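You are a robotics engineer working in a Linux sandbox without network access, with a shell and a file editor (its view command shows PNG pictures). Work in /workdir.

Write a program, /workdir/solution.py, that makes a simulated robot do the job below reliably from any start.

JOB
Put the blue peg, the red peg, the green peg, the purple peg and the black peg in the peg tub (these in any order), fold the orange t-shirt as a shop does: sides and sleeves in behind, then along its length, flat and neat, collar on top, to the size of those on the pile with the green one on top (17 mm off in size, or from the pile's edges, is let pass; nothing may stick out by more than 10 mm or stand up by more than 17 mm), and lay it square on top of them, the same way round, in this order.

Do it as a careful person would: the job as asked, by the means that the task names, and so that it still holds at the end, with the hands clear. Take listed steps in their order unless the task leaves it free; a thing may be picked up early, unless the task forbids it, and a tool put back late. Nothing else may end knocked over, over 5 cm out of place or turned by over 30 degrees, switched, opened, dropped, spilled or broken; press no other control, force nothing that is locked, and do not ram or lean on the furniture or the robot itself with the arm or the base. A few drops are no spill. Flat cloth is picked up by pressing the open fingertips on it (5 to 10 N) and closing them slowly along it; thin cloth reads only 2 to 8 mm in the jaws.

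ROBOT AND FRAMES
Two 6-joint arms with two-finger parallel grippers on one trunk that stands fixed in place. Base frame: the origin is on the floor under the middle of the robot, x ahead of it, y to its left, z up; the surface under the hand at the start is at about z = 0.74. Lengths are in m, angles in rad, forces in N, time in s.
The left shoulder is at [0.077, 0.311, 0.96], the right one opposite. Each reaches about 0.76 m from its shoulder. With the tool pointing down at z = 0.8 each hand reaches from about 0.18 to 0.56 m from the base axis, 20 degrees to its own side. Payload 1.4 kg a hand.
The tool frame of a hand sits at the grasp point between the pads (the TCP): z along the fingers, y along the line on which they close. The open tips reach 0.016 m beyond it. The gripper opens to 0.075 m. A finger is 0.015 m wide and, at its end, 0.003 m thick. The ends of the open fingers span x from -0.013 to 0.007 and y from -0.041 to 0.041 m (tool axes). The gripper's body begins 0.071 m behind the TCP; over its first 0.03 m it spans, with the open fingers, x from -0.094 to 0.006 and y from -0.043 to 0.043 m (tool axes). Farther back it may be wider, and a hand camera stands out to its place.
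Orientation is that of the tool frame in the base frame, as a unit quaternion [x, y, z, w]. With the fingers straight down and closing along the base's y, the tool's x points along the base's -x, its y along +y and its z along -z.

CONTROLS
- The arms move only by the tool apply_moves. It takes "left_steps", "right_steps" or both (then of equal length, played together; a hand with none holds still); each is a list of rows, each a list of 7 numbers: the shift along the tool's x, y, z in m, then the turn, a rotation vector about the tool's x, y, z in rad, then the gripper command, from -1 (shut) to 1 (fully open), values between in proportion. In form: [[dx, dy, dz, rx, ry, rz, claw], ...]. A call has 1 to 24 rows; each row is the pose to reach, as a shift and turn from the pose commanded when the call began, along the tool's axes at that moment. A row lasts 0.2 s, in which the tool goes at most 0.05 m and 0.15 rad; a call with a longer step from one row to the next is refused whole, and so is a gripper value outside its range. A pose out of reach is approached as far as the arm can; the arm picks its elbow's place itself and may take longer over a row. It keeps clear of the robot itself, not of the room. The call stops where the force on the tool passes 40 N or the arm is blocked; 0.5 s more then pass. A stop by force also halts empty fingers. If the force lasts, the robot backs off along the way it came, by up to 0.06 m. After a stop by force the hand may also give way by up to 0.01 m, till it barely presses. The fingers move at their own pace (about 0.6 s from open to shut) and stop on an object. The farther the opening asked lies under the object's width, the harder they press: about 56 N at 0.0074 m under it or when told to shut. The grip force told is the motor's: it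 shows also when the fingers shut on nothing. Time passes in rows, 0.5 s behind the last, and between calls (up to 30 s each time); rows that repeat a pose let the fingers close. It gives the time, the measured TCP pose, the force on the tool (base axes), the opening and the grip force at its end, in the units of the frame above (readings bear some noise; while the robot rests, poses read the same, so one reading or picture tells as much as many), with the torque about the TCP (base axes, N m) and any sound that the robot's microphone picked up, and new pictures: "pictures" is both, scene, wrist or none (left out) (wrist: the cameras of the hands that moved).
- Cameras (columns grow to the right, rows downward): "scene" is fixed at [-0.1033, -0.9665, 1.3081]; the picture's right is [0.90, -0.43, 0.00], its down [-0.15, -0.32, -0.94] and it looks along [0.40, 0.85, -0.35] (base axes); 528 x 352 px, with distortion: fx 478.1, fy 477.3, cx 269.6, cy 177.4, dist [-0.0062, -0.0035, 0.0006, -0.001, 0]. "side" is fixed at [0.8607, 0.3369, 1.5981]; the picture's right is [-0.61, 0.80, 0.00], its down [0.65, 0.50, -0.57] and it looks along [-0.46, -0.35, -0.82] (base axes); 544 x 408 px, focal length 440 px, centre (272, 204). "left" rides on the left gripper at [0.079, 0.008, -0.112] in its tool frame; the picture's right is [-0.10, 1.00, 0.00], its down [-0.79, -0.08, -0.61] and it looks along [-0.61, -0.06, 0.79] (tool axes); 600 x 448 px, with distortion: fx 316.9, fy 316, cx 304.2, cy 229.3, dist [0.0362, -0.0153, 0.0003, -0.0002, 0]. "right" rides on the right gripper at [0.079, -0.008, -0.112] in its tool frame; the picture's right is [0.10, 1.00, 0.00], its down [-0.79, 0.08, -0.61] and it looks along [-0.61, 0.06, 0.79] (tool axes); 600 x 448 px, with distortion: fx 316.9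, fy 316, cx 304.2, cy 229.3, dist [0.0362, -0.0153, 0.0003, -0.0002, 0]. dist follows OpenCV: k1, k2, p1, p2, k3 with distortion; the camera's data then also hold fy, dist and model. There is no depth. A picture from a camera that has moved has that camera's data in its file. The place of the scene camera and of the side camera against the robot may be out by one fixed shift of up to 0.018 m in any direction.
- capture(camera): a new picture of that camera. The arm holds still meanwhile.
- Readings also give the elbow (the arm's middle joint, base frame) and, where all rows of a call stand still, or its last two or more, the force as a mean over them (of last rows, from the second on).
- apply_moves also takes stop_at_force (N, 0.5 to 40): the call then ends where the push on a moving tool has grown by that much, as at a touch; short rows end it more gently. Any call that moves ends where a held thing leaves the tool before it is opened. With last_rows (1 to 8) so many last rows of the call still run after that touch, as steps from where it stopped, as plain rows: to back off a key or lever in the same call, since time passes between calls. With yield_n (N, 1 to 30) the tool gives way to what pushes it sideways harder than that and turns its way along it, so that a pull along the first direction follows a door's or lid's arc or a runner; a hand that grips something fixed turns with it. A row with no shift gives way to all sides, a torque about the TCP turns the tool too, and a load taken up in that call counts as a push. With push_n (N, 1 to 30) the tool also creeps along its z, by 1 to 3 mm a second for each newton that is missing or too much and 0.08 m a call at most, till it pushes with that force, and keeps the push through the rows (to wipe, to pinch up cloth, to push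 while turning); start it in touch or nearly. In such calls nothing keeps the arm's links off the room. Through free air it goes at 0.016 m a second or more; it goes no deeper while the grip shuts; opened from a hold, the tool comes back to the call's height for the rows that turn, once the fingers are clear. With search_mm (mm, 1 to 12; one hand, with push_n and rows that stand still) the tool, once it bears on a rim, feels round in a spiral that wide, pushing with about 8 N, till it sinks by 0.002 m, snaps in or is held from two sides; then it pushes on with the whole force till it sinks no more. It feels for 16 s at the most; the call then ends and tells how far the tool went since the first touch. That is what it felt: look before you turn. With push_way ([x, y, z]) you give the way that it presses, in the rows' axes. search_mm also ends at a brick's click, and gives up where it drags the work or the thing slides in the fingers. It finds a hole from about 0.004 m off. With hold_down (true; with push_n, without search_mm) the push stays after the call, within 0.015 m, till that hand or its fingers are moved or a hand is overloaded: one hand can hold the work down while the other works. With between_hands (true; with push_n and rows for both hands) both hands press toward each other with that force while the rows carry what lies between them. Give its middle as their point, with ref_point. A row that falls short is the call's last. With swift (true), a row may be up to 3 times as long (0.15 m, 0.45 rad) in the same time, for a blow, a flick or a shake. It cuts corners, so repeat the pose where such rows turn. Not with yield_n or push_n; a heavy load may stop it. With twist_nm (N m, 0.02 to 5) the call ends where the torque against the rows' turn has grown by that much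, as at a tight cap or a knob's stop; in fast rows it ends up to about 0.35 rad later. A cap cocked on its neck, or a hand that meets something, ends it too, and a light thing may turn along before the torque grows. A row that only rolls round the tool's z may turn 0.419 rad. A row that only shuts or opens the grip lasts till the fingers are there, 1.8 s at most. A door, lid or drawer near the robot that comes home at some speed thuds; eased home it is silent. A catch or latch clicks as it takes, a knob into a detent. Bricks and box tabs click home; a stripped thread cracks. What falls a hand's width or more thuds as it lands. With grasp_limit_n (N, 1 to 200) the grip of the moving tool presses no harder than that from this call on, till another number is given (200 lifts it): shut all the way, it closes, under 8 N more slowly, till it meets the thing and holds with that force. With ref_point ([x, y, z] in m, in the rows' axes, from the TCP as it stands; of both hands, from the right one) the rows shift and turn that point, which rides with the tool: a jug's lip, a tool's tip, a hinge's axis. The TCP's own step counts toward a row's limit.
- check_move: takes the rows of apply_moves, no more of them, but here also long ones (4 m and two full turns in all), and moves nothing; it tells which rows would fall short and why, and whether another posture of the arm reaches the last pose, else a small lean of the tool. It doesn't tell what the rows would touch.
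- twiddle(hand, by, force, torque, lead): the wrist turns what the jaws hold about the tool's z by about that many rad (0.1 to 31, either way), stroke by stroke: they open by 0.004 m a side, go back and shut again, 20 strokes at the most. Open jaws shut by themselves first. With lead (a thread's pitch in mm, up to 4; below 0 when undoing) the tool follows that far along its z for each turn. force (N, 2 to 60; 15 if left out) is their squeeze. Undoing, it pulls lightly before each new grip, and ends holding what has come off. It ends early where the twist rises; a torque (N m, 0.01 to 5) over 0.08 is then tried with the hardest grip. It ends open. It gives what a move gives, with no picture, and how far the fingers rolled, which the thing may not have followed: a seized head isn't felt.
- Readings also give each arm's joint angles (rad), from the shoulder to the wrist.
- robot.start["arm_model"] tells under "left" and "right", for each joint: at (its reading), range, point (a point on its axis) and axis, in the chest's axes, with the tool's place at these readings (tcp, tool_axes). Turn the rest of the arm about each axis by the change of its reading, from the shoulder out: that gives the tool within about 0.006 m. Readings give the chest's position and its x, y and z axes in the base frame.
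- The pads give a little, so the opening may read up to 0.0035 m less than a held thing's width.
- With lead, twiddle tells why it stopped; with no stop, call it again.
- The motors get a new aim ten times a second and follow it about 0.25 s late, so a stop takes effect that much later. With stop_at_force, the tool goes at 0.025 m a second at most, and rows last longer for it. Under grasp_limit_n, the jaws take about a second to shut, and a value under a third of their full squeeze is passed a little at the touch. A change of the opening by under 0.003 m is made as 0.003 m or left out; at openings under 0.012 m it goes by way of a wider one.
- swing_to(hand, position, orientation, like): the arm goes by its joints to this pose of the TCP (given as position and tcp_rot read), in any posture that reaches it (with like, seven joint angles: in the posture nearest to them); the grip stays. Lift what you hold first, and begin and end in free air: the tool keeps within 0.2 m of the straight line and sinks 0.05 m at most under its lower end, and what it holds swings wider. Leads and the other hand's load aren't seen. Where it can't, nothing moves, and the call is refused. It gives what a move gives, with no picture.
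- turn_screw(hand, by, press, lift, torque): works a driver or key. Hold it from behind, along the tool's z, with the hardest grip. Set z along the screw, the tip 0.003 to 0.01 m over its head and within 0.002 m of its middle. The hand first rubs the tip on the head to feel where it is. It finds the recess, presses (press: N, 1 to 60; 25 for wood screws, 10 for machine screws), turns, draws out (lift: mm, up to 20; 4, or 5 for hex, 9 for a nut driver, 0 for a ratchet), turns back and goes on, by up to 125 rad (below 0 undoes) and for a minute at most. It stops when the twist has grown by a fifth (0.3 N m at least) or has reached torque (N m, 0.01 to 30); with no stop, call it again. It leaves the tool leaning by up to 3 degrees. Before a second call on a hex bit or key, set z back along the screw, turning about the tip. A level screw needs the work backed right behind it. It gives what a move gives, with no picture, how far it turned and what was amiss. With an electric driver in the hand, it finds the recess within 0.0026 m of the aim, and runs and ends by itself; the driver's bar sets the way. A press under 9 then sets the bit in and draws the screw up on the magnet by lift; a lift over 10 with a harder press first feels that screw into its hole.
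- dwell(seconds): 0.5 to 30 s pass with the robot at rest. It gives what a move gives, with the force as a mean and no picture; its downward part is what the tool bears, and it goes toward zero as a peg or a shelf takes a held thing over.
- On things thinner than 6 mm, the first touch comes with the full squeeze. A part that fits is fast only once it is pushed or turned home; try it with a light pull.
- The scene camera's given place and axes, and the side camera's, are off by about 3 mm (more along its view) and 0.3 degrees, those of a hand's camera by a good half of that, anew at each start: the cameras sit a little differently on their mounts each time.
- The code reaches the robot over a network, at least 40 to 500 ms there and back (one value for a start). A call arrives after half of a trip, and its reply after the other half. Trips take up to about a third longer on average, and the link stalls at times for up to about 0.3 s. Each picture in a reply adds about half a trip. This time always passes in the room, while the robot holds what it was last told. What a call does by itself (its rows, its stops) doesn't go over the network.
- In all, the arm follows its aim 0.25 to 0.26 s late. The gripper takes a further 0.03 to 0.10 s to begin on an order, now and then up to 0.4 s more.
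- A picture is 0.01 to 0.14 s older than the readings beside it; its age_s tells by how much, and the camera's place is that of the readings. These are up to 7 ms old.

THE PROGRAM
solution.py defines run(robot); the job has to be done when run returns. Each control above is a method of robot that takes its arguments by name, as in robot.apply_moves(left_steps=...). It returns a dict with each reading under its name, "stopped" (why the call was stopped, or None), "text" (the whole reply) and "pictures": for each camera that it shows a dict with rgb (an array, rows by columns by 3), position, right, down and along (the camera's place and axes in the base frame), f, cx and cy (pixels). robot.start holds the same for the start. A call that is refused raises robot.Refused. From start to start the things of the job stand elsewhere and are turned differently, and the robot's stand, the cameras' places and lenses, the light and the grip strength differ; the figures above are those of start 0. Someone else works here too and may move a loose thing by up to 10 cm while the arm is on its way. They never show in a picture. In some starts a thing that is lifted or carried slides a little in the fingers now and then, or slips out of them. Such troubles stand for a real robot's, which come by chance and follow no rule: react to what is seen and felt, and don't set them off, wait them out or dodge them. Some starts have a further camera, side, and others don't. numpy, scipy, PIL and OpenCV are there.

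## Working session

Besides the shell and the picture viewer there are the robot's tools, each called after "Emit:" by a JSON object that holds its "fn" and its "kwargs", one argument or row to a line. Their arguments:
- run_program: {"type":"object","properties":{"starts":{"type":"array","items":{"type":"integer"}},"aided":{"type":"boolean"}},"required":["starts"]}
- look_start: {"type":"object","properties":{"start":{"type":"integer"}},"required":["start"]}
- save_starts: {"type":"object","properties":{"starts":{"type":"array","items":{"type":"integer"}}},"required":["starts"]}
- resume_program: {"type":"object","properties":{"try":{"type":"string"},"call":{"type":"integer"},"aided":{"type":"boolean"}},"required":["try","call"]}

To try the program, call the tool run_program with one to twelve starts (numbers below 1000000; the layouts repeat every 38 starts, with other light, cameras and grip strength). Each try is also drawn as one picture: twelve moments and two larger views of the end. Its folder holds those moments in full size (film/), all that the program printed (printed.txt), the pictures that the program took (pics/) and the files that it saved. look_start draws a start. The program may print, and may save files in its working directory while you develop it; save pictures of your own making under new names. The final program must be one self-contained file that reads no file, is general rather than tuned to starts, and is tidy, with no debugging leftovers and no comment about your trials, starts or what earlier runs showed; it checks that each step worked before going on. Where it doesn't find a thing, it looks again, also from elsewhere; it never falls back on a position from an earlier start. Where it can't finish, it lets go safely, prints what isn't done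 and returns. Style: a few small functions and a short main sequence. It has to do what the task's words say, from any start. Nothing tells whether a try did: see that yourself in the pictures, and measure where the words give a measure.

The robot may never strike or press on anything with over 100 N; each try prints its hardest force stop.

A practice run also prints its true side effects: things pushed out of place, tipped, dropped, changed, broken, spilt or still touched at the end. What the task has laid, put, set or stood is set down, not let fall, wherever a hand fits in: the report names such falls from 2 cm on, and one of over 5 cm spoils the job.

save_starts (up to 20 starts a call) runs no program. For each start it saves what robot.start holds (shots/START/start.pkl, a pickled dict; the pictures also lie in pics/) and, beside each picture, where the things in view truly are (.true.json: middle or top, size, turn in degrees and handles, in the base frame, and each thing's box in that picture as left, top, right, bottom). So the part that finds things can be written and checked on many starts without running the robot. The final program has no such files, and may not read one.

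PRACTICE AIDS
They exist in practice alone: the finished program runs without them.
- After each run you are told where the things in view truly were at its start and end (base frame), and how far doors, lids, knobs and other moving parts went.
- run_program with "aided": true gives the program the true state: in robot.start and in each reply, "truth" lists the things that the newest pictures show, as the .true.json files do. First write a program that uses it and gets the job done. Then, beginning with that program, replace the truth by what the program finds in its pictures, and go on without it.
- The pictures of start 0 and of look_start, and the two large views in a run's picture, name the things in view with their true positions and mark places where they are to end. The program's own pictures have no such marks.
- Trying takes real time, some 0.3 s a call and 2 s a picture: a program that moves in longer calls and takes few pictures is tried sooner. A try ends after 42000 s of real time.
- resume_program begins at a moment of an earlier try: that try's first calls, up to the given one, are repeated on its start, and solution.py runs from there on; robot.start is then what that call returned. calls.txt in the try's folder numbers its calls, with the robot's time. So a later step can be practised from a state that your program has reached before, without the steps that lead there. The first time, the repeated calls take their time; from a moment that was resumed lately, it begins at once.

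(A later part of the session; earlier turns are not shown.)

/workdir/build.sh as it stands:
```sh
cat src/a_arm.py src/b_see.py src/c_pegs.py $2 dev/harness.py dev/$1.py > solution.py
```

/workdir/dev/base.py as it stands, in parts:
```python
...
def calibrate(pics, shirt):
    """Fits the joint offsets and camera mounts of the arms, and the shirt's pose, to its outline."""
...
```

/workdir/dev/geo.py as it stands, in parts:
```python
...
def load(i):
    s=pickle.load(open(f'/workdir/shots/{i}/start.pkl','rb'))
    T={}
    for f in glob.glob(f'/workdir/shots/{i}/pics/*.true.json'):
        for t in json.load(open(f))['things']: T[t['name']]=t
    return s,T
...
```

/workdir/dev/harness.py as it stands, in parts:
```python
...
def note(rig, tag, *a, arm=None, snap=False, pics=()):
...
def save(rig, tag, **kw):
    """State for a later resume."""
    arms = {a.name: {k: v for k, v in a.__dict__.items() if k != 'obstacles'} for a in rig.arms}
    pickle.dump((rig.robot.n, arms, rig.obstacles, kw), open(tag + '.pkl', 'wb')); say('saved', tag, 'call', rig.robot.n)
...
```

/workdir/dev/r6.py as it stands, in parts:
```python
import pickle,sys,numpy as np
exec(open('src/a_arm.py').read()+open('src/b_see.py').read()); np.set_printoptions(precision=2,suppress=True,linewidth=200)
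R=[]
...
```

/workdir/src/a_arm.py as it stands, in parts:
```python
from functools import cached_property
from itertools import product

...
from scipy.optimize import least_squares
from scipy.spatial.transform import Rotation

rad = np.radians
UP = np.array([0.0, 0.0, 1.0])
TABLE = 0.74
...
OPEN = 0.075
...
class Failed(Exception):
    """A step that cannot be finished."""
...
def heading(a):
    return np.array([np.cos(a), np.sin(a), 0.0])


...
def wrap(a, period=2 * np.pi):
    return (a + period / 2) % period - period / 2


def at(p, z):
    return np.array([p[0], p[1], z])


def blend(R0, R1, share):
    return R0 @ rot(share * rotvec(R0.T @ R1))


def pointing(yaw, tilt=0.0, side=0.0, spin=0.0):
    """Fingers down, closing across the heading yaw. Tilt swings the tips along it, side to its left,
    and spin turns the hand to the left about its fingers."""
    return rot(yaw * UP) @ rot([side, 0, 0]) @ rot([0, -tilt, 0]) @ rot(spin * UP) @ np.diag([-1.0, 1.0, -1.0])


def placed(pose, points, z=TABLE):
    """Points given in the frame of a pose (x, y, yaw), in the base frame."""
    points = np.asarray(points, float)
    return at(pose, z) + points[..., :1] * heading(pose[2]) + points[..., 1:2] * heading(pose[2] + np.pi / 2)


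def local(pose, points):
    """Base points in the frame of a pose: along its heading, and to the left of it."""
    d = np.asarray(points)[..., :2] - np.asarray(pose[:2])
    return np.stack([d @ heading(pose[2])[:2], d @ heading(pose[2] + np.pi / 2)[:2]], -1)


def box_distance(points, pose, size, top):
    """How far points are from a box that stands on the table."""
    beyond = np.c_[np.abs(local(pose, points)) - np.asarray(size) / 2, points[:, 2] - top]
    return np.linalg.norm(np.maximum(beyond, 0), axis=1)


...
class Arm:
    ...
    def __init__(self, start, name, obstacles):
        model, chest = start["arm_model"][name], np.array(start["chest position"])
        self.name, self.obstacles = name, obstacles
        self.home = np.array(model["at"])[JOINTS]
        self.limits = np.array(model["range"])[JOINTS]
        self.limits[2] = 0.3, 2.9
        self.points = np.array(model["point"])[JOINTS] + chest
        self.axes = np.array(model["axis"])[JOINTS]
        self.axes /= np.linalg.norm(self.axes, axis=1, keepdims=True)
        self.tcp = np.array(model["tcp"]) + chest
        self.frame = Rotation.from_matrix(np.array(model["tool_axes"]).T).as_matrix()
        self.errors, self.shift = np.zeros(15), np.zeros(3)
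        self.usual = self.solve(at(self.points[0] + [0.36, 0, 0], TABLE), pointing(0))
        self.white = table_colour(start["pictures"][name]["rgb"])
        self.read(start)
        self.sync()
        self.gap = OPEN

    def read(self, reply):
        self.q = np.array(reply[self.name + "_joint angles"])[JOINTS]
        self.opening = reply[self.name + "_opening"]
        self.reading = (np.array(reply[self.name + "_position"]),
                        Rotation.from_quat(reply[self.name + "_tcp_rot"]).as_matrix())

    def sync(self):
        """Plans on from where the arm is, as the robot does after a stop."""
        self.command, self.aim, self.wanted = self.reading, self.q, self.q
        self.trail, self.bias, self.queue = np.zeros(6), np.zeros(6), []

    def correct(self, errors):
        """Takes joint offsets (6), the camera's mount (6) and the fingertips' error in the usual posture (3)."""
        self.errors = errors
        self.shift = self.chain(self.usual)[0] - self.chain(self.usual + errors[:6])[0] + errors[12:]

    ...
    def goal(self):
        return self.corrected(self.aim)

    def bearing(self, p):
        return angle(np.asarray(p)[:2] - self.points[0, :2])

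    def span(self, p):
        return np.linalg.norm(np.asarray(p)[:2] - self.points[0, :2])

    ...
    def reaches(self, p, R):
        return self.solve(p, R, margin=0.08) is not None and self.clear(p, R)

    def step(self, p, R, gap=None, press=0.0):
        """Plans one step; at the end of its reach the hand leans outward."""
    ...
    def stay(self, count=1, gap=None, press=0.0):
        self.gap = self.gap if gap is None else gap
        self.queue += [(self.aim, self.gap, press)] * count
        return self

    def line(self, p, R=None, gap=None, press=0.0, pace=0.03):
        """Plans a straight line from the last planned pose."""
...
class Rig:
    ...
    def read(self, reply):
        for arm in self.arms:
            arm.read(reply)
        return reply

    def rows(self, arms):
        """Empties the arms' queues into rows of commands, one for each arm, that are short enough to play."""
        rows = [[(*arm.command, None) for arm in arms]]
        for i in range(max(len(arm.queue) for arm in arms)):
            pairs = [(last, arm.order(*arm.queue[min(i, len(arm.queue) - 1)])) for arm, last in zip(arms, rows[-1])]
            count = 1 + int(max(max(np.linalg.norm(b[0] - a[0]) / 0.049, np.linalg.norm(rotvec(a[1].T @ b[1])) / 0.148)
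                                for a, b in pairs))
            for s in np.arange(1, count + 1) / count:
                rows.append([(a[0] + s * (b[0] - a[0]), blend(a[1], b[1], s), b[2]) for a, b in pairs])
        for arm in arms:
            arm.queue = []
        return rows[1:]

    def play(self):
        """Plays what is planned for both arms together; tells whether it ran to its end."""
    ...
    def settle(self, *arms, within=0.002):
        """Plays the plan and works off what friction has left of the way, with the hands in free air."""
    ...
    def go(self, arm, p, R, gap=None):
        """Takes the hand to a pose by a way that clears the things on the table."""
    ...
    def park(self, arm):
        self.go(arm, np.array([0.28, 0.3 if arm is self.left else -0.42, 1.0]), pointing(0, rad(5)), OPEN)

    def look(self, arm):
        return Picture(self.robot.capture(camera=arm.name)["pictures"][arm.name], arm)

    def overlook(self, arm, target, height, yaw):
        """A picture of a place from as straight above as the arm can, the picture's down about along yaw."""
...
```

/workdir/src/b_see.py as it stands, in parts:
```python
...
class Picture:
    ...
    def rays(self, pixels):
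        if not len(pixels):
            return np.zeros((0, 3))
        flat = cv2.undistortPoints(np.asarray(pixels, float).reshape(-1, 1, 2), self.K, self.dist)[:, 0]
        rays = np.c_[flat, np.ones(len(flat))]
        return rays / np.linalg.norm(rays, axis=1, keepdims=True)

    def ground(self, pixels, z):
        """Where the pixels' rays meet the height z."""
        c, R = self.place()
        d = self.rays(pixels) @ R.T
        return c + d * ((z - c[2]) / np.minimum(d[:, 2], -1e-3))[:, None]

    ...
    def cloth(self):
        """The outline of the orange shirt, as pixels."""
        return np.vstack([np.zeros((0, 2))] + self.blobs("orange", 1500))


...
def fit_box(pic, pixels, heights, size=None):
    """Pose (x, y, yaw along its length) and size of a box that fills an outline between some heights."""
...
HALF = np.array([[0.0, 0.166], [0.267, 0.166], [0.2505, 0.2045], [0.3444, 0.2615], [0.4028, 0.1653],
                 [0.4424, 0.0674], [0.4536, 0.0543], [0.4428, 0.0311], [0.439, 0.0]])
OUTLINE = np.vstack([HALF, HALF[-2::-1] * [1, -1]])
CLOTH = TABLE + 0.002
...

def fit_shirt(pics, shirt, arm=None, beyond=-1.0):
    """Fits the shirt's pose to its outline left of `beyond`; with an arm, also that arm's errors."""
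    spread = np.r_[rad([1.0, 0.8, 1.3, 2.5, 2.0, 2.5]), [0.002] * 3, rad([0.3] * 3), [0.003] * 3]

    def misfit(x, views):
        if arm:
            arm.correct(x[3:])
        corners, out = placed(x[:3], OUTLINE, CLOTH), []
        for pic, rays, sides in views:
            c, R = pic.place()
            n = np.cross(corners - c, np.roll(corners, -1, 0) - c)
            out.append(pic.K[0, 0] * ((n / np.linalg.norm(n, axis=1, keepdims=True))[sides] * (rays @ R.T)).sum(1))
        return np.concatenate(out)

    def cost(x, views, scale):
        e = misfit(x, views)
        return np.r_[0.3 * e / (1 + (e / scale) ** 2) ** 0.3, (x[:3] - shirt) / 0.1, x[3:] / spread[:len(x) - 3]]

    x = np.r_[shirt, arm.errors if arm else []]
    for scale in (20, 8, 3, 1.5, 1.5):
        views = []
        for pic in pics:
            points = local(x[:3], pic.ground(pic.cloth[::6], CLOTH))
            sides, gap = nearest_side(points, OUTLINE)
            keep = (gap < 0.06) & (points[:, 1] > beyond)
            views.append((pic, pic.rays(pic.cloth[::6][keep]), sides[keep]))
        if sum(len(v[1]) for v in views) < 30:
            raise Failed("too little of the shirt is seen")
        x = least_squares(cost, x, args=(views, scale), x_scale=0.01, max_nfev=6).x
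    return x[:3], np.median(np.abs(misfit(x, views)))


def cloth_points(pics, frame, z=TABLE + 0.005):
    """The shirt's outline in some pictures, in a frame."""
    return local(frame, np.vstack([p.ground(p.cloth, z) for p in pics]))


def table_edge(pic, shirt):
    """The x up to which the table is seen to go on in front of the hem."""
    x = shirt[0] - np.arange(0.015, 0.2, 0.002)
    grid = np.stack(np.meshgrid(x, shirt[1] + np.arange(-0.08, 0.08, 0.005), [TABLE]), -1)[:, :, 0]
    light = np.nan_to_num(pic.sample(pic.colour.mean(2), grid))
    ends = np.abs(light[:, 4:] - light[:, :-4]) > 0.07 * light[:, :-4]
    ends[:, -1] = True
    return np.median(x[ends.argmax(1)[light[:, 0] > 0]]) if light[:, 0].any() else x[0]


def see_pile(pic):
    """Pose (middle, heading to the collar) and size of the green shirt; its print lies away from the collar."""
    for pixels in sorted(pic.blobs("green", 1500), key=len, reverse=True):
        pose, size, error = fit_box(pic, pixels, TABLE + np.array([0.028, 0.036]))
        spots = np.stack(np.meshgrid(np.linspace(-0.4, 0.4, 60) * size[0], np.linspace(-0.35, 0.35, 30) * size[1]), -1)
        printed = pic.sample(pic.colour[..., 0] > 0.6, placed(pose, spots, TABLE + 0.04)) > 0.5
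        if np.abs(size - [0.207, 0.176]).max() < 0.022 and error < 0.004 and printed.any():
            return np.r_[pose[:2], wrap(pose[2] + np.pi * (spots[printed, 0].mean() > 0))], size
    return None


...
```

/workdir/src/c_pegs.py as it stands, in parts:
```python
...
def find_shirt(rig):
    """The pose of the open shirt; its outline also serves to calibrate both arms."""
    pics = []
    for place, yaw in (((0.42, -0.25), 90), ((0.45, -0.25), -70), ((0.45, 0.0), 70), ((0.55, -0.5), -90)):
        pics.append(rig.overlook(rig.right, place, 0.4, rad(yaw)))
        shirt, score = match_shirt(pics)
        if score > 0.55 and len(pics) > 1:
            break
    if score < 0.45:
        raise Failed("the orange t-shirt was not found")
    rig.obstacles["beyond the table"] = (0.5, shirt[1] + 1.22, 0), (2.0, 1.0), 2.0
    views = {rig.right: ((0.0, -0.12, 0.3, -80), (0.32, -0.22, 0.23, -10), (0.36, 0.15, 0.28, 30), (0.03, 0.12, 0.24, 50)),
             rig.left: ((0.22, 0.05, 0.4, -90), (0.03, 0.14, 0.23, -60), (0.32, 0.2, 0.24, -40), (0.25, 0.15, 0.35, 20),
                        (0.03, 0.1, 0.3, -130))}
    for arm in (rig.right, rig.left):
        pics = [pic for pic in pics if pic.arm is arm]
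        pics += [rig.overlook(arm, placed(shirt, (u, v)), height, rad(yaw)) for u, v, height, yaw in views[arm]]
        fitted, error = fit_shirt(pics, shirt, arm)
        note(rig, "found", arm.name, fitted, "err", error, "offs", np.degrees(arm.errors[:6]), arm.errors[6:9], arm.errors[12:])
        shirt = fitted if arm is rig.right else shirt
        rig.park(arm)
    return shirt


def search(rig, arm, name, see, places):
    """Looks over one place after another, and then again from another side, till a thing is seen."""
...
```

```bash
cd /workdir && python3 - <<'E'
import pickle, numpy as np
s,log=pickle.load(open('runs/014_start35/log.pkl','rb'))
n0=303-len(log)
print(len(log))
last={}
for i,(n,k,r) in enumerate(log):
    for t in r.get('truth') or []:
        if 'shirt' in t['name']:
            key=(tuple(np.round(t['centre'],3)),t.get('yaw'))
            if last.get(t['name'])!=key and i+n0+1>240:
                last[t['name']]=key
                print(i+n0+1,t['name'][:14],t['centre'],t.get('yaw'),t.get('size'),t.get('top_z'),t.get('corners') if 'orange' in t['name'] else '')
t=[t for t in log[-1][2]['truth'] if 'orange' in t['name']][0]; print(t)
E
```

```text
74
241 orange t-shirt [0.414, -0.03, 0.752] None None 0.779 [[0.308, -0.125, 0.746], [0.523, -0.105, 0.75], [0.497, 0.07, 0.752], [0.3, 0.058, 0.744]]
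249 folded green t [0.521, -0.592, 0.768] -92.0 [0.189, 0.229, 0.021] None 
249 folded cream t [0.519, -0.591, 0.75] -94.0 [0.189, 0.229, 0.021] None 
250 folded green t [0.444, -0.325, 0.769] -92.0 [0.189, 0.229, 0.021] None 
250 folded cream t [0.442, -0.324, 0.75] -94.0 [0.189, 0.229, 0.021] None 
251 folded green t [0.427, -0.267, 0.769] -91.0 [0.189, 0.229, 0.021] None 
251 folded cream t [0.425, -0.266, 0.75] -94.0 [0.189, 0.229, 0.021] None 
253 folded green t [0.426, -0.267, 0.771] -91.0 [0.189, 0.229, 0.021] None 
263 orange t-shirt [0.414, -0.029, 0.751] None None 0.778 [[0.308, -0.125, 0.746], [0.523, -0.103, 0.748], [0.498, 0.07, 0.75], [0.3, 0.058, 0.744]]
265 orange t-shirt [0.416, -0.029, 0.752] None None 0.778 [[0.31, -0.126, 0.746], [0.526, -0.1, 0.748], [0.498, 0.067, 0.753], [0.3, 0.057, 0.744]]
266 orange t-shirt [0.415, -0.029, 0.751] None None 0.778 [[0.31, -0.126, 0.746], [0.525, -0.099, 0.749], [0.496, 0.07, 0.75], [0.3, 0.057, 0.744]]
267 orange t-shirt [0.416, -0.029, 0.751] None None 0.778 [[0.311, -0.126, 0.747], [0.527, -0.098, 0.747], [0.496, 0.071, 0.748], [0.3, 0.057, 0.744]]
270 orange t-shirt [0.425, -0.025, 0.751] None None 0.779 [[0.319, -0.119, 0.746], [0.515, -0.1, 0.749], [0.478, 0.073, 0.74], [0.313, 0.064, 0.744]]
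273 orange t-shirt [0.417, -0.014, 0.919] None None 1.028 [[0.383, -0.108, 0.853], [0.437, -0.106, 0.998], [0.384, 0.089, 0.853], [0.366, 0.09, 0.837]]
275 orange t-shirt [0.418, -0.013, 0.919] None None 1.028 [[0.382, -0.108, 0.853], [0.437, -0.106, 0.999], [0.394, 0.084, 0.876], [0.368, 0.091, 0.836]]
276 orange t-shirt [0.507, -0.255, 0.885] None None 1.002 [[0.551, -0.324, 0.807], [0.536, -0.166, 0.798], [0.503, -0.15, 0.806], [0.461, -0.33, 0.824]]
277 orange t-shirt [0.504, -0.254, 0.875] None None 0.992 [[0.458, -0.328, 0.813], [0.555, -0.322, 0.8], [0.54, -0.178, 0.782], [0.497, -0.157, 0.792]]
278 orange t-shirt [0.506, -0.255, 0.875] None None 0.991 [[0.462, -0.332, 0.813], [0.555, -0.323, 0.799], [0.535, -0.169, 0.784], [0.501, -0.156, 0.791]]
279 orange t-shirt [0.505, -0.256, 0.875] None None 0.991 [[0.463, -0.331, 0.813], [0.555, -0.323, 0.799], [0.541, -0.178, 0.781], [0.496, -0.158, 0.791]]
280 orange t-shirt [0.409, -0.254, 0.797] None None 0.825 [[0.508, -0.344, 0.796], [0.515, -0.16, 0.775], [0.341, -0.169, 0.791], [0.32, -0.332, 0.785]]
281 orange t-shirt [0.405, -0.256, 0.797] None None 0.826 [[0.509, -0.341, 0.795], [0.508, -0.156, 0.775], [0.337, -0.174, 0.794], [0.33, -0.349, 0.804]]
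281 folded green t [0.426, -0.266, 0.771] -90.0 [0.189, 0.229, 0.021] None 
282 orange t-shirt [0.406, -0.257, 0.798] None None 0.829 [[0.509, -0.341, 0.794], [0.508, -0.156, 0.775], [0.341, -0.177, 0.799], [0.33, -0.349, 0.804]]
283 orange t-shirt [0.406, -0.256, 0.798] None None 0.828 [[0.509, -0.341, 0.795], [0.508, -0.157, 0.775], [0.341, -0.175, 0.798], [0.33, -0.349, 0.804]]
286 orange t-shirt [0.404, -0.255, 0.797] None None 0.819 [[0.509, -0.341, 0.795], [0.509, -0.157, 0.773], [0.303, -0.183, 0.803], [0.307, -0.34, 0.808]]
294 orange t-shirt [0.404, -0.255, 0.796] None None 0.819 [[0.509, -0.341, 0.795], [0.509, -0.157, 0.773], [0.303, -0.183, 0.803], [0.307, -0.34, 0.808]]
295 orange t-shirt [0.404, -0.255, 0.797] None None 0.819 [[0.509, -0.341, 0.795], [0.509, -0.157, 0.773], [0.303, -0.183, 0.803], [0.308, -0.34, 0.808]]
296 orange t-shirt [0.403, -0.255, 0.795] None None 0.819 [[0.507, -0.339, 0.797], [0.51, -0.16, 0.78], [0.303, -0.183, 0.804], [0.309, -0.34, 0.808]]
298 orange t-shirt [0.467, -0.496, 0.795] None None 0.819 [[0.376, -0.584, 0.807], [0.573, -0.576, 0.794], [0.563, -0.39, 0.781], [0.367, -0.426, 0.81]]
298 folded green t [0.489, -0.503, 0.771] -88.0 [0.189, 0.229, 0.021] None 
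298 folded cream t [0.488, -0.502, 0.75] -92.0 [0.189, 0.229, 0.021] None 
299 orange t-shirt [0.484, -0.55, 0.795] None None 0.819 [[0.395, -0.64, 0.807], [0.591, -0.629, 0.793], [0.578, -0.442, 0.782], [0.383, -0.482, 0.81]]
299 folded green t [0.506, -0.557, 0.771] -87.0 [0.189, 0.229, 0.021] None 
299 folded cream t [0.505, -0.555, 0.75] -91.0 [0.189, 0.229, 0.021] None 
{'name': 'orange t-shirt', 'centre': [0.484, -0.55, 0.795], 'corners': [[0.393, -0.641, 0.807], [0.592, -0.63, 0.792], [0.578, -0.442, 0.776], [0.381, -0.481, 0.807]], 'top_z': 0.816, 'own_corners': [[0.547, -0.513, 0.788], [0.545, -0.584, 0.792], [0.551, -0.514, 0.798], [0.545, -0.572, 0.801]], 'lies_open': 0.28, 'neck': [0.594, -0.534, 0.783]}
```

```bash
cd /workdir && python3 - <<'E'
import pickle, numpy as np
s,log=pickle.load(open('runs/014_start35/log.pkl','rb'))
n0=303-len(log)
for i,(n,k,r) in enumerate(log):
    if i+n0+1 in (230,241,263,270,273,275,276,277,279,280,281,286,303):
      for t in r.get('truth') or []:
        if 'orange' in t['name']: print(i+n0+1,t['own_corners'],t['neck'],'L',r.get('left_position'),'R',r.get('right_position'))
E
```

```text
230 [[0.607, -0.21, 0.744], [0.591, -0.185, 0.756], [0.544, -0.253, 0.76], [0.555, -0.166, 0.749]] [0.631, -0.205, 0.742] L [0.2796, 0.3059, 1.0176] R [0.5064, -0.2225, 0.8055]
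241 [[0.322, -0.035, 0.744], [0.341, -0.058, 0.756], [0.38, 0.015, 0.76], [0.377, -0.073, 0.749]] [0.297, -0.044, 0.742] L [0.2777, 0.3062, 1.017] R [0.3347, -0.0594, 0.9789]
263 [[0.322, -0.035, 0.745], [0.341, -0.059, 0.756], [0.38, 0.016, 0.76], [0.378, -0.073, 0.749]] [0.297, -0.044, 0.742] L [0.488, 0.0681, 0.7705] R [0.5171, -0.1, 0.7671]
270 [[0.335, -0.026, 0.744], [0.354, -0.055, 0.755], [0.393, 0.021, 0.76], [0.388, -0.068, 0.749]] [0.309, -0.038, 0.742] L [0.4774, 0.0653, 0.7592] R [0.5122, -0.0955, 0.7587]
273 [[0.398, 0.012, 0.835], [0.408, -0.053, 0.84], [0.401, 0.032, 0.873], [0.432, -0.037, 0.862]] [0.419, 0.011, 0.794] L [0.4098, 0.0635, 1.0174] R [0.4349, -0.1041, 1.0066]
275 [[0.4, 0.013, 0.835], [0.407, -0.053, 0.84], [0.402, 0.032, 0.873], [0.432, -0.037, 0.861]] [0.421, 0.013, 0.794] L None R None
276 [[0.491, -0.22, 0.811], [0.492, -0.283, 0.794], [0.504, -0.221, 0.813], [0.507, -0.276, 0.83]] [0.529, -0.227, 0.783] L [0.5056, -0.18, 0.9856] R [0.4985, -0.3449, 0.9623]
277 [[0.48, -0.223, 0.802], [0.489, -0.288, 0.785], [0.493, -0.223, 0.801], [0.501, -0.272, 0.819]] [0.53, -0.227, 0.785] L [0.5053, -0.1797, 0.9731] R [0.496, -0.3448, 0.9515]
279 [[0.479, -0.224, 0.801], [0.49, -0.288, 0.785], [0.492, -0.224, 0.801], [0.502, -0.274, 0.818]] [0.53, -0.227, 0.785] L None R None
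280 [[0.469, -0.224, 0.787], [0.464, -0.296, 0.792], [0.474, -0.225, 0.796], [0.464, -0.282, 0.801]] [0.52, -0.247, 0.784] L [0.3319, -0.1779, 0.8159] R [0.3252, -0.3357, 0.8074]
281 [[0.466, -0.222, 0.788], [0.463, -0.294, 0.792], [0.471, -0.223, 0.797], [0.463, -0.281, 0.801]] [0.518, -0.243, 0.785] L [0.3262, -0.1821, 0.8169] R [0.3249, -0.3418, 0.8083]
286 [[0.466, -0.222, 0.788], [0.464, -0.294, 0.793], [0.472, -0.223, 0.796], [0.464, -0.281, 0.8]] [0.519, -0.243, 0.784] L [0.2906, -0.1784, 0.8503] R [0.2804, -0.3412, 0.8496]
303 [[0.547, -0.513, 0.788], [0.545, -0.584, 0.792], [0.551, -0.514, 0.798], [0.545, -0.572, 0.801]] [0.594, -0.534, 0.783] L None R None
```

```bash
cd /workdir && mkdir -p old && cp src/*.py old/ && python3 - <<'E'
import re
s=open('src/a_arm.py').read()
s=s.replace("from functools import cached_property\n","from contextlib import suppress\nfrom functools import cached_property\n")
s=s.replace("from scipy.spatial.transform import Rotation\n","from scipy.spatial import cKDTree\nfrom scipy.spatial.transform import Rotation\n")
s=s.replace("        self.name, self.obstacles = name, obstacles\n","        self.name, self.side, self.obstacles = name, 1 if name == \"left\" else -1, obstacles\n")
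s=s.replace('''        """Plans on from where the arm is, as the robot does after a stop."""''','''        """Plans on from where the arm is."""''')
s=s.replace('''                for arm in arms:
                    arm.sync()
                return False
        return True
''','''                self.anchor(self.arms if reply["stopped"] else arms, reply)
                return False
        return True

    def anchor(self, arms, reply):
        """After a move that fell short, makes the pose that was reached the commanded one."""
        for arm in arms:
            arm.sync()
        for arm in arms:
            with suppress(self.robot.Refused):
                self.read(self.robot.swing_to(hand=arm.name, position=reply[arm.name + "_position"],
                                              orientation=reply[arm.name + "_tcp_rot"], like=reply[arm.name + "_joint angles"]))
''')
open('src/a_arm.py','w').write(s)

s=open('src/b_see.py').read()
s=s.replace('''def fit_shirt(pics, shirt, arm=None, beyond=-1.0):
    """Fits the shirt's pose to its outline left of `beyond`; with an arm, also that arm's errors."""''','''def calibrate(arm, pics, shirt):
    """Fits an arm's errors and the open shirt's pose to the outlines in that arm's pictures."""''')
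s=s.replace('''        if arm:
            arm.correct(x[3:])
''','''        arm.correct(x[3:])
''')
s=s.replace("x[3:] / spread[:len(x) - 3]]","x[3:] / spread]").replace("x = np.r_[shirt, arm.errors if arm else []]","x = np.r_[shirt, arm.errors]")
s=s.replace('''            keep = (gap < 0.06) & (points[:, 1] > beyond)
            views.append((pic, pic.rays(pic.cloth[::6][keep]), sides[keep]))''','''            views.append((pic, pic.rays(pic.cloth[::6][gap < 0.06]), sides[gap < 0.06]))''')
a=s.index('def cloth_points'); b=s.index('def table_edge')
s=s[:a]+'''def align(known, points, pose, step=0.04):
    """The pose near a guess at which a known part of the shirt's outline lies on the seen points."""
    if min(len(known), len(points)) < 30:
        raise Failed("too little of the shirt is seen")
    tree, middle = cKDTree(points[:, :2]), known.mean(0)
    known, best = known[::len(known) // 200 + 1] - middle, np.r_[placed(pose, middle)[:2], pose[2]]
    moves = np.array(list(product((0, -1, 1, -2, 2), repeat=3))) * [1, 1, 2.5]
    while step > 0.0005:
        best = min(best + step * moves, key=lambda x: np.minimum(tree.query(placed(x, known)[:, :2])[0], step + 0.006).mean())
        step /= 2
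    return np.r_[placed(best, -middle)[:2], best[2]]


def frame_round(points, yaw):
    """The pose of the box with a given heading that encloses an outline, and the box's size."""
    low, high = np.percentile(local((0, 0, yaw), points), [1, 99], axis=0)
    return np.r_[placed((0, 0, yaw), (low + high) / 2)[:2], yaw], high - low


def median(values):
    if len(values) < 3:
        raise Failed("an edge of the shirt is not where it should be")
    return np.median(values)


def edge_at(outline, u, side):
    """How far from the middle line an outline lies on one side, about u along it."""
    v = side * outline[np.abs(outline[:, 0] - u) < 0.025, 1]
    return median(v[v > 0.04])


'''+s[b:]
s=s.replace('''    """Pose (middle, heading to the collar) and size of the green shirt; its print lies away from the collar."""''','''    """Pose (middle, heading to the collar) of the green shirt, or None; its print lies away from the collar."""''')
s=s.replace('''            return np.r_[pose[:2], wrap(pose[2] + np.pi * (spots[printed, 0].mean() > 0))], size''','''            return frame_round(pic.ground(pixels, TABLE + 0.032), wrap(pose[2] + np.pi * (spots[printed, 0].mean() > 0)))[0]''')
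open('src/b_see.py','w').write(s)
s=open('src/c_pegs.py').read()
s=s.replace("fit_shirt(pics, shirt, arm)","calibrate(arm, pics, shirt)")
open('src/c_pegs.py','w').write(s)
E
cat > src/c_cloth.py <<'E'


# ---------------------------------------------------------------- handling cloth

P = dict(hem_line=0.089, tip_line=0.097, high=0.27, lend=0.405, side_gap=0.034, hem_gap=0.034, fold_gap=0.045, down=0.022, sweep=0.04)
PACKET = np.array([0.229, 0.189])
PILE_TOP = TABLE + 0.042
BESIDE = 0.007                                  # how far beside an edge the outer fingertip is set down


def retry(step, times=3):
    """Repeats a step that fails."""
    for _ in range(times - 1):
        try:
            return step()
        except Failed as e:
            note(None, "RETRY", e)
    return step()


def stance(arm, p, yaw, side=0, tilt=0, least=-25):
    """The hand's orientation nearest to a wanted one (in degrees) with which it reaches a place and the air above it."""
    options = [(abs(t - tilt - 1) + 2 * abs(turn) + 1.5 * abs(lean), t, turn, lean)
               for t, turn, lean in product(range(least, 56, 5), (0, -12, 12, -25, 25), (0, -10, 10, -20, 20, -35, 35))]
    for _, t, turn, lean in sorted(options):
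        R = pointing(yaw + rad(turn), rad(t), rad(side + lean))
        if arm.reaches(p, R) and arm.reaches(p + 0.02 * UP - 0.02 * R[:, 2], R):
            return R
    raise Failed(f"the place {np.round(p[:2], 2)} is out of the {arm.name} arm's reach")


def hover(rig, arm, p, R, z):
    """The shirt's outline, taken to lie at the height z, from just above a place that the hand is going to touch."""
    rig.go(arm, p + 0.03 * UP - 0.03 * R[:, 2], R, OPEN)
    pic = rig.look(arm)
    return pic.ground(pic.cloth, z)


def touch(rig, hands, gap, press, rise):
    """Sets the open fingertips of one hand or both down from a small height and presses them on."""
    for arm, (p, R) in hands.items():
        if np.linalg.norm(arm.goal()[0] - p) > 0.12:
            rig.go(arm, p + (rise + 0.015) * UP - 0.02 * R[:, 2], R, gap)
    for arm, (p, R) in hands.items():
        arm.line(p + rise * UP, R, gap, pace=0.02)
    rig.settle(*hands)
    for arm, (p, R) in hands.items():
        arm.line(p, R, pace=0.008).stay(press=press)
    rig.play()
    for arm in hands:
        note(rig, "touch", arm=arm, snap=len(hands) > 1)


def holding(arms, least=0.0008):
    return all(least < arm.opening < 0.015 for arm in arms)


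def let_go(rig, arms, onward, gap=0.02, sweep=0.025):
    """Opens the fingers and strokes what they held flat."""
    for arm in arms:
        p = arm.goal()[0]
        arm.line(p + 0.004 * onward, gap=gap).line(p + 0.008 * onward).line(p + sweep * onward + 0.006 * UP, pace=0.01)
        arm.line(p + (sweep + 0.005) * onward + 0.04 * UP)
    rig.play()


def pinch(rig, hands, inward, gap, rise, least):
    """Pinches edges up: one fingertip goes down beside the edge and closes on the other, which holds the cloth."""
    across = {arm: at(R[:, 1], 0) * np.sign(R[:, 1] @ inward) for arm, (_, R) in hands.items()}
    inner = {arm: edge + (gap - BESIDE) * across[arm] for arm, (edge, _) in hands.items()}
    touch(rig, {arm: (inner[arm] - gap / 2 * across[arm], hands[arm][1]) for arm in hands}, gap, 4.0, rise)
    for i, width in enumerate([*np.linspace(gap, 0.013, int((gap - 0.013) / 0.007) + 2)[1:], 0, 0, 0]):
        for arm in hands:
            arm.step(inner[arm] - max(width / 2, 0.002) * across[arm], hands[arm][1], width, 4.0 - 0.4 * (i % 2))
    done = rig.play()
    for arm in hands:
        note(rig, "shut", arm=arm, snap=len(hands) > 1)
    if not (done and holding(hands, least)):
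        let_go(rig, hands, -inward)
        raise Failed("the shirt could not be pinched")


def drag(rig, start, end, spot, z, press):
    """Presses the open fingertips on a spot of a thing and slides that from one pose to another; gives the pose aimed at."""
    arm, turn, options = rig.right, end[2] - start[2], []
    first, last = placed(start, spot, z), placed(end, spot, z)

    def tilts(p, yaw):
        return [t for t in rad(sorted(range(-25, 56, 5), key=abs))
                if arm.reaches(p, pointing(yaw, t)) and arm.reaches(p + 0.03 * UP, pointing(yaw, t))]

    for off in rad(np.arange(-60, 61, 12)):
        yaw = (arm.bearing(first) + arm.bearing(last) - turn) / 2 + off
        options += [(abs(a) + abs(b) + 0.1 * abs(off), yaw, a, b) for a, b in product(tilts(first, yaw)[:1], tilts(last, yaw + turn)[:1])]
    if abs(turn) > 1 and min(options, default=[1])[0] > 0.6:
        return drag(rig, start, np.r_[end[:2], start[2] + turn / 3], spot, z, press)
    if not options:
        raise Failed(f"the way from {np.round(start[:2], 2)} to {np.round(end[:2], 2)} is out of reach")
    _, yaw, a, b = min(options)
    touch(rig, {arm: (first, pointing(yaw, a))}, OPEN, press, 0.016 if z < TABLE + 0.01 else 0.03)
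    for s in np.linspace(0, 1, int(max(np.linalg.norm(last - first) / 0.012, abs(turn) / 0.08)) + 2)[1:]:
        arm.step(placed(start + s * (end - start), spot, z), pointing(yaw + 1.025 * s * turn, a + s * (b - a)), press=press)
    arm.stay(press=0.9 * press)
    if rig.play():
        note(rig, "lag", arm=arm)
        with suppress(Failed):
            arm.line(last + at(last - arm.pose()[0], 0), press=press, pace=0.008).stay(press=0.9 * press)
        rig.play()
    note(rig, "dragged", last - arm.pose()[0], arm=arm)
    here = at(arm.pose()[0], z)
    arm.line(here).line(here + 0.03 * UP)
    rig.play()
    return end


class Hold:
    """Both hands pinch the end of the folded shirt that lies away from its collar."""

    def __init__(self, rig, pose, outline, z, gap):
        self.rig, self.grips, self.offsets = rig, {}, {}
        end, ahead, hands = np.percentile(outline[:, 0], 3), heading(pose[2]), {}

        def grip(points, side):
            v = edge_at(points, end + 0.05, side) - 0.022
            return median(points[(np.abs(side * points[:, 1] - v) < 0.012) & (np.abs(points[:, 0] - end) < 0.04), 0]), side * v

        for arm in (rig.right, rig.left):
            side = self.side(arm, pose)
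            u, v = grip(outline, side)
            p = placed(pose, (u, v), z + 0.001)
            R = self.facing(arm, p + 0.012 * ahead, pose, 4)
            seen = placed(pose, grip(local(pose, hover(rig, arm, p + 0.012 * ahead + 0.01 * UP, R, z + 0.005)), side), p[2])
            note(rig, "grip", arm.name, np.array([u, v]), "offset", seen - p)
            if np.linalg.norm(seen - p) > 0.025:
                raise Failed("the shirt has moved")
            self.grips[arm], self.offsets[arm], hands[arm] = (u + gap - BESIDE, side * v), seen - p, (seen, R)
        self.u = np.mean([u for u, _ in self.grips.values()])
        pinch(rig, hands, ahead, gap, 0.028, 0.002)

    @staticmethod
    def side(arm, frame):
        return arm.side * np.sign(np.cos(frame[2]))

    def facing(self, arm, p, frame, lean):
        """The hand points to the shirt's middle line, leaning out of the other hand's way."""
        side = self.side(arm, frame)
        return stance(arm, p, frame[2] - side * np.pi / 2, side * lean, 25, 25)

    def carry(self, frame, *ways):
        """Takes the hands through some (place along a frame, height, slope in degrees at which the cloth hangs from them)."""
        for u, z, slope in ways:
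            cos, sin = heading(rad(slope))[:2]
            ends = {arm: placed(frame, (u + (depth - self.u) * cos, self.side(arm, frame) * v), z - (depth - self.u) * sin) + self.offsets[arm]
                    for arm, (depth, v) in self.grips.items()}
            count = int(max(np.linalg.norm(p - arm.goal()[0]) for arm, p in ends.items()) / 0.016) + 1
            for arm, p in ends.items():
                (p0, R0), R = arm.goal(), self.facing(arm, p, frame, 8 + 20 * cos)
                for s in np.arange(1, count + 1) / count:
                    arm.step(p0 + s * (p - p0), blend(R0, R, s))
        done = self.rig.play()
        for arm in self.grips:
            note(self.rig, "carried", done, arm=arm, snap=True)
        return done


# ---------------------------------------------------------------- folding the shirt

RIM_POINTS = np.vstack([np.linspace(a, b, int(np.linalg.norm(b - a) / 0.005) + 2) for a, b in zip(OUTLINE, np.roll(OUTLINE, -1, 0))])


def see_shirt(rig, shirt, known):
    """The shirt's pose, found by a known part of its outline, and its whole outline in that frame."""
    rig.park(rig.left)
    for _ in range(3):
        pics = [rig.overlook(rig.right, placed(shirt, (0.22, 0.11 * side)), 0.4, -side * rad(75)) for side in (1, -1)]
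        points = np.vstack([pic.ground(pic.cloth, TABLE + 0.004) for pic in pics])
        before, shirt = shirt, align(known, points, shirt)
        note(rig, "shirt", shirt, shirt - before, pics=pics)
        if np.linalg.norm(shirt[:2] - before[:2]) < 0.04:
            break
    return shirt, local(shirt, points)


def bring_near(rig, shirt, outline, edge, too_far):
    """Slides the shirt, as far as there is room, till it is within easy reach; gives its new pose, or None if it stays."""
    rim = placed(shirt, outline[::15])
    hem = min(rim[:, 0])

    def room(shift):
        return min(box_distance(rim + shift, *rig.obstacles[name]).min() for name in ("pile", "tub"))

    def cost(shift):
        overhang = max(min(edge + 0.01, hem), 0.245) - hem - shift[0]
        return (max(too_far(shift), 0) + 0.2 * np.linalg.norm(shift) + 0.015 * shift.any()
                + 3 * max(overhang, 0) + 3 * max(least - room(shift), 0))

    least = min(0.04, room(0))
    shift = min((np.array([x, y, 0]) / 100 for x, y in product(range(-12, 10), range(-14, 21))), key=cost)
    note(rig, "slide", shift, "edge", edge, "room", room(0), room(shift), "far", too_far(0 * shift), too_far(shift))
    if not shift.any():
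        return None
    right, left = edge_at(outline, 0.13, -1), edge_at(outline, 0.13, 1)
    way = local((0, 0, shirt[2]), shift / np.linalg.norm(shift))
    lead = min(0.15, ((left + right) / 2 - 0.06) / (abs(way[1]) + 1e-6))
    return drag(rig, shirt, shirt + shift, (0.23, 0.4 * (left - right)) + lead * way, CLOTH, 3.0)


def fold_corner(rig, shirt, side, guess, corner, line, least):
    """Pinches the outline near a guess, and lays that corner of the cloth over a fold line along the shirt."""
    arm, inward, gap = rig.right, -side * heading(shirt[2] + np.pi / 2), P["side_gap"]
    outward, within, along, slack = (135, 0.04, 0.02, 0.01) if corner[0] < 0.07 else (76, 0.07, -0.003, 0.006)
    guess = placed(shirt, np.multiply(guess, [1, side]), CLOTH)
    points = hover(rig, arm, guess, stance(arm, guess + 0.015 * inward, shirt[2], -4 * side), CLOTH)
    points = points[np.linalg.norm(points - guess, axis=1) < within]
    if len(points) < 10:
        raise Failed("a corner of the shirt is not where it should be")
    seen = points[np.argsort(points @ heading(shirt[2] + side * rad(outward)))[-3:]].mean(0)
    note(rig, "corner", side, corner, "line", line, "off", local(shirt, seen) - local(shirt, guess))
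    place = at(seen, TABLE + 0.001) + along * heading(shirt[2])
    R0 = stance(arm, place + 0.012 * inward, shirt[2], -4 * side)
    pinch(rig, {arm: (place, R0)}, inward, gap, 0.016, least)
    start, flap = arm.goal()[0], max(corner[1] + BESIDE - gap - line, 0.015)
    end = placed(shirt, (corner[0] + along, side * (line - flap + slack)), TABLE + (0.02 if side > 0 and flap > 0.1 else 0.012))
    R1 = stance(arm, end, shirt[2], 15 * side)
    for a in np.linspace(0, np.pi, int(np.linalg.norm(end - start) / 0.015) + 2)[1:]:
        share = 0.3 * (1 - np.cos(a)) + 0.4 * a / np.pi
        arm.line(start + share * (end - start) + 0.7 * flap * np.sin(a) * UP, blend(R0, R1, share))
    if not rig.play() and holding([arm]):
        arm.line(end, R1, pace=0.015)
        rig.play()
    note(rig, "laid", arm=arm)
    let_go(rig, [arm], inward)


def sticking_out(outline, side, lines):
    """What is left to fold on one side, as (where it lies, which corner of the cloth it is, fold line)."""
    points = outline * [1, side]
    out = points[points[:, 1] > np.interp(points[:, 0], (0.02, 0.34), lines) + 0.022]
    sleeve = out[out[:, 0] > 0.2]
    if len(out) < 15:
        return []
    if (np.linalg.norm(out - HALF[0], axis=1) < 0.015).any() and (sleeve[:, 1] > 0.22).any():
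        return [(HALF[0], HALF[0], lines[0]), ((0.315, 0.245), HALF[3], lines[1])]
    out = sleeve if len(sleeve) > 15 else out
    tip = out[np.argmax(out[:, 1] - 0.5 * out[:, 0] * (len(sleeve) <= 15))]
    corner = HALF[0] if tip[0] < 0.07 else HALF[3] if tip[1] > 0.2 else tip
    return [(tip, corner, np.interp(corner[0], (0.02, 0.34), lines))]


def fold_side(rig, shirt, outline, side, edge):
    """Folds one side and its sleeve in, then whatever still sticks out; the second side makes up the width."""
    lines, sleeves = np.array([P["hem_line"], P["tip_line"]]), [(0.32, 0.25), (0.32, 0.25 * side)]
    known = RIM_POINTS[RIM_POINTS[:, 1] > -0.04] if side < 0 else outline[outline[:, 1] < 0.06]
    moved = bring_near(rig, shirt, outline, edge, lambda shift: max(rig.right.span(p + shift) for p in placed(shirt, sleeves)) - 0.63)
    if moved is not None:
        shirt, outline = see_shirt(rig, moved, known)
    if side > 0:
        off = np.array([edge_at(outline, 0.07, -1), edge_at(outline, 0.31, -1)]) - lines + [0, 0.003]
        lines -= np.clip(0.65 * off, -0.015, 0.012)
        note(rig, "right edge off", off)
    for attempt in range(7):
        jobs = sticking_out(outline, side, lines)
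        if not jobs:
            return shirt, outline
        try:
            for job in jobs:
                fold_corner(rig, shirt, side, *job, 0.0015 if attempt < 2 else 0.0008)
        except Failed as e:
            note(rig, "RETRY", e)
        shirt, outline = see_shirt(rig, shirt, known)
    raise Failed("a side of the shirt would not stay folded in")


def centred(shirt, outline):
    """The frame along the middle of the shirt with its sides folded, and the outline in it."""
    stations = np.array([0.04, 0.13, 0.22, 0.31, 0.39])
    right, left = (np.array([edge_at(outline, u, side) for u in stations]) for side in (-1, 1))
    slope, middle = np.polyfit(stations, (left - right) / 2, 1)
    note(None, "strip", right, left, "length", np.percentile(outline[:, 0], [3, 99.5]))
    return np.r_[placed(shirt, (0, middle))[:2], shirt[2] + slope], local((0, middle, slope), outline)


def fold_length(rig, strip, outline, edge):
    """Lifts the hem with both hands, which draws the shirt nearer, and lays it on the shoulders; gives the packet's rough pose."""
    fold = max(edge + 0.04, 0.27)
    moved = bring_near(rig, strip, outline, edge, lambda shift: rig.left.span((fold + 0.17, strip[1] + shift[1] + 0.07)) - 0.58)

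    def take():
        pose, rim = centred(*see_shirt(rig, strip if moved is None else moved, outline))
        return pose, rim, Hold(rig, pose, rim, TABLE, P["hem_gap"])

    strip, outline, hold = retry(take)
    back = hold.u + fold - 0.04 - strip[0]
    hold.carry(strip, (hold.u + 0.02, TABLE + 0.1, 70), (back, TABLE + P["high"], 85))
    hold.carry(strip, (back + 0.03, TABLE + 0.17, 110), (back + 0.12, TABLE + 0.1, 140))
    pic = rig.look(rig.right)
    guess = np.r_[placed(strip, (fold - 0.22 - strip[0], 0))[:2], strip[2]]
    base = align(outline[outline[:, 0] > 0.35], pic.ground(pic.cloth, TABLE + 0.004), guess, 0.02)
    note(rig, "base", local(guess, base), base[2] - guess[2], pics=[pic])
    end = P["lend"] + 0.005 - hold.u
    hold.carry(base, (end - 0.02, TABLE + 0.04, 170), (end, TABLE + 0.025, 180))
    rig.settle(*rig.arms, within=0.004)
    let_go(rig, rig.arms, heading(base[2]))
    return np.r_[placed(base, (0.34, 0))[:2], base[2]]


# ---------------------------------------------------------------- onto the pile

def find_pile(rig, places):
    """The pose of the pile's top shirt, from straight above it."""
    rig.obstacles.pop("pile", None)
    pile = search(rig, rig.right, "pile with the green t-shirt", see_pile, places)
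    again = see_pile(rig.overlook(rig.right, pile, 0.42, pile[2] - np.pi / 2))
    pile = pile if again is None else again
    rig.obstacles["pile"] = pile, PACKET, PILE_TOP
    note(rig, "pile", pile, truth="green")
    return pile


def see_packet(rig, guess, z):
    """Pose (middle, heading to the collar), size and outline of the folded shirt that lies on the height z."""
    rig.park(rig.left)
    for _ in range(3):
        pic = rig.overlook(rig.right, guess, 0.42, wrap(guess[2], np.pi) + (np.pi / 2 if z == TABLE else -np.pi / 2))
        if len(pic.cloth) < 100:
            raise Failed("the folded shirt was not found")
        box = fit_box(pic, pic.cloth[::2], z + np.array([0.004, 0.016]))
        points = pic.ground(pic.cloth, z + 0.012)
        before, (guess, size) = guess, frame_round(points, guess[2] + wrap(box[0][2] - guess[2], np.pi / 2))
        note(rig, "packet", guess, size, "fit", box[1], box[2], pics=[pic], truth="orange")
        if np.linalg.norm(guess[:2] - before[:2]) < 0.025:
            break
    return guess, size, local(guess, points)


def move_to(rig, see, pose, goal, z, press):
    """Slides a folded thing, with the fingertips pressed on it at the height z, till it is seen near a goal."""
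    for attempt in range(4):
        if np.linalg.norm(pose[:2] - goal[:2]) < 0.018 + 0.004 * attempt and abs(pose[2] - goal[2]) < rad(9 + 2 * attempt):
            return pose
        far = max(pose, goal, key=rig.right.span)
        spot = local((0, 0, far[2]), -np.clip(rig.right.span(far) - 0.53, 0, 0.055) * heading(rig.right.bearing(far)))
        pose = see(drag(rig, pose, goal, spot, z, press))
    if np.linalg.norm(pose[:2] - goal[:2]) > 0.04 or abs(pose[2] - goal[2]) > rad(22):
        raise Failed(f"a folded shirt could not be slid to {np.round(goal[:2], 2)}")
    return pose


def work_places(rig, edge):
    """Poses side by side for the folded shirt, turned round, and for the pile, in which both hands reach them."""
    def cost(p):
        tub = np.linalg.norm(p - rig.obstacles["tub"][0][:2])
        return p[0] - p[1] + 5 * max(0.25 - tub, 0) + 5 * max(rig.right.span(p) - 0.46, 0)

    x, y = min(np.array(list(product(max(edge + 0.115, 0.335) + np.arange(0, 0.06, 0.01), np.arange(-0.2, 0.01, 0.01)))), key=cost)
    return np.array([x, y, np.pi]), np.array([max(edge + 0.125, 0.38), y - 0.235, 0.0])


def lay_on_pile(rig, packet, z, pile):
    """Lifts the folded shirt by its fold and lays it on the pile, collar end first; gives its pose and size there."""
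    def take():
        pose, size, outline = see_packet(rig, packet, z)
        return pose, size[0] / 2, Hold(rig, pose, outline, z, P["fold_gap"])

    packet, half, hold = retry(take)
    hang = half - hold.u + 0.005
    top = PILE_TOP + hang + 0.03
    hold.carry(packet, (hold.u + 0.003, z + 0.05, 30), (-0.02, top, 90))
    hold.carry(pile, (half, top, 80), (half - 0.005, top - 0.055, 75))
    hold.carry(pile, (half - 0.07, PILE_TOP + 0.6 * hang, 50), (hold.u + 0.03, PILE_TOP + 0.05, 20), (hold.u, PILE_TOP + P["down"], 0))
    rig.settle(*rig.arms, within=0.003)
    for arm in rig.arms:
        note(rig, "down", arm=arm)
    let_go(rig, rig.arms, -heading(pile[2]), 0.025, P["sweep"])
    return see_packet(rig, pile, PILE_TOP)[:2]


def stack(rig, packet, edge):
    """Brings the pile within reach of both hands, lays the folded shirt over onto it, and slides it back."""
    turned, near = work_places(rig, edge)
    packet = move_to(rig, lambda guess: see_packet(rig, guess, TABLE)[0], see_packet(rig, packet, TABLE)[0], turned, TABLE + 0.015, 5.0)
    home = pile = find_pile(rig, [rig.obstacles["pile"][0]])
    see, top = lambda guess: find_pile(rig, [guess, home]), PILE_TOP
    try:
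        pile = move_to(rig, see, pile, near, top, 5.0)
        save(rig, "near", packet=packet, pile=pile, home=home)
        aim, z = np.r_[placed(pile, (0, 0.003))[:2], pile[2]], TABLE
        for attempt in range(3):
            packet, size = lay_on_pile(rig, packet, z, aim)
            see, top, z = lambda guess: see_packet(rig, guess, PILE_TOP)[0], PILE_TOP + 0.018, PILE_TOP
            u, v = np.abs(local(aim, packet))
            note(rig, "LAID", local(aim, packet), np.degrees(packet[2] - aim[2]), size)
            if max(u, v + 0.1 * abs(packet[2] - aim[2])) < P.get("good", 0.008) + 0.002 * attempt:
                break
    finally:
        rig.park(rig.left)
        move_to(rig, see, see(pile), home, top, 6.0)
E
```

```text
(no output)
```

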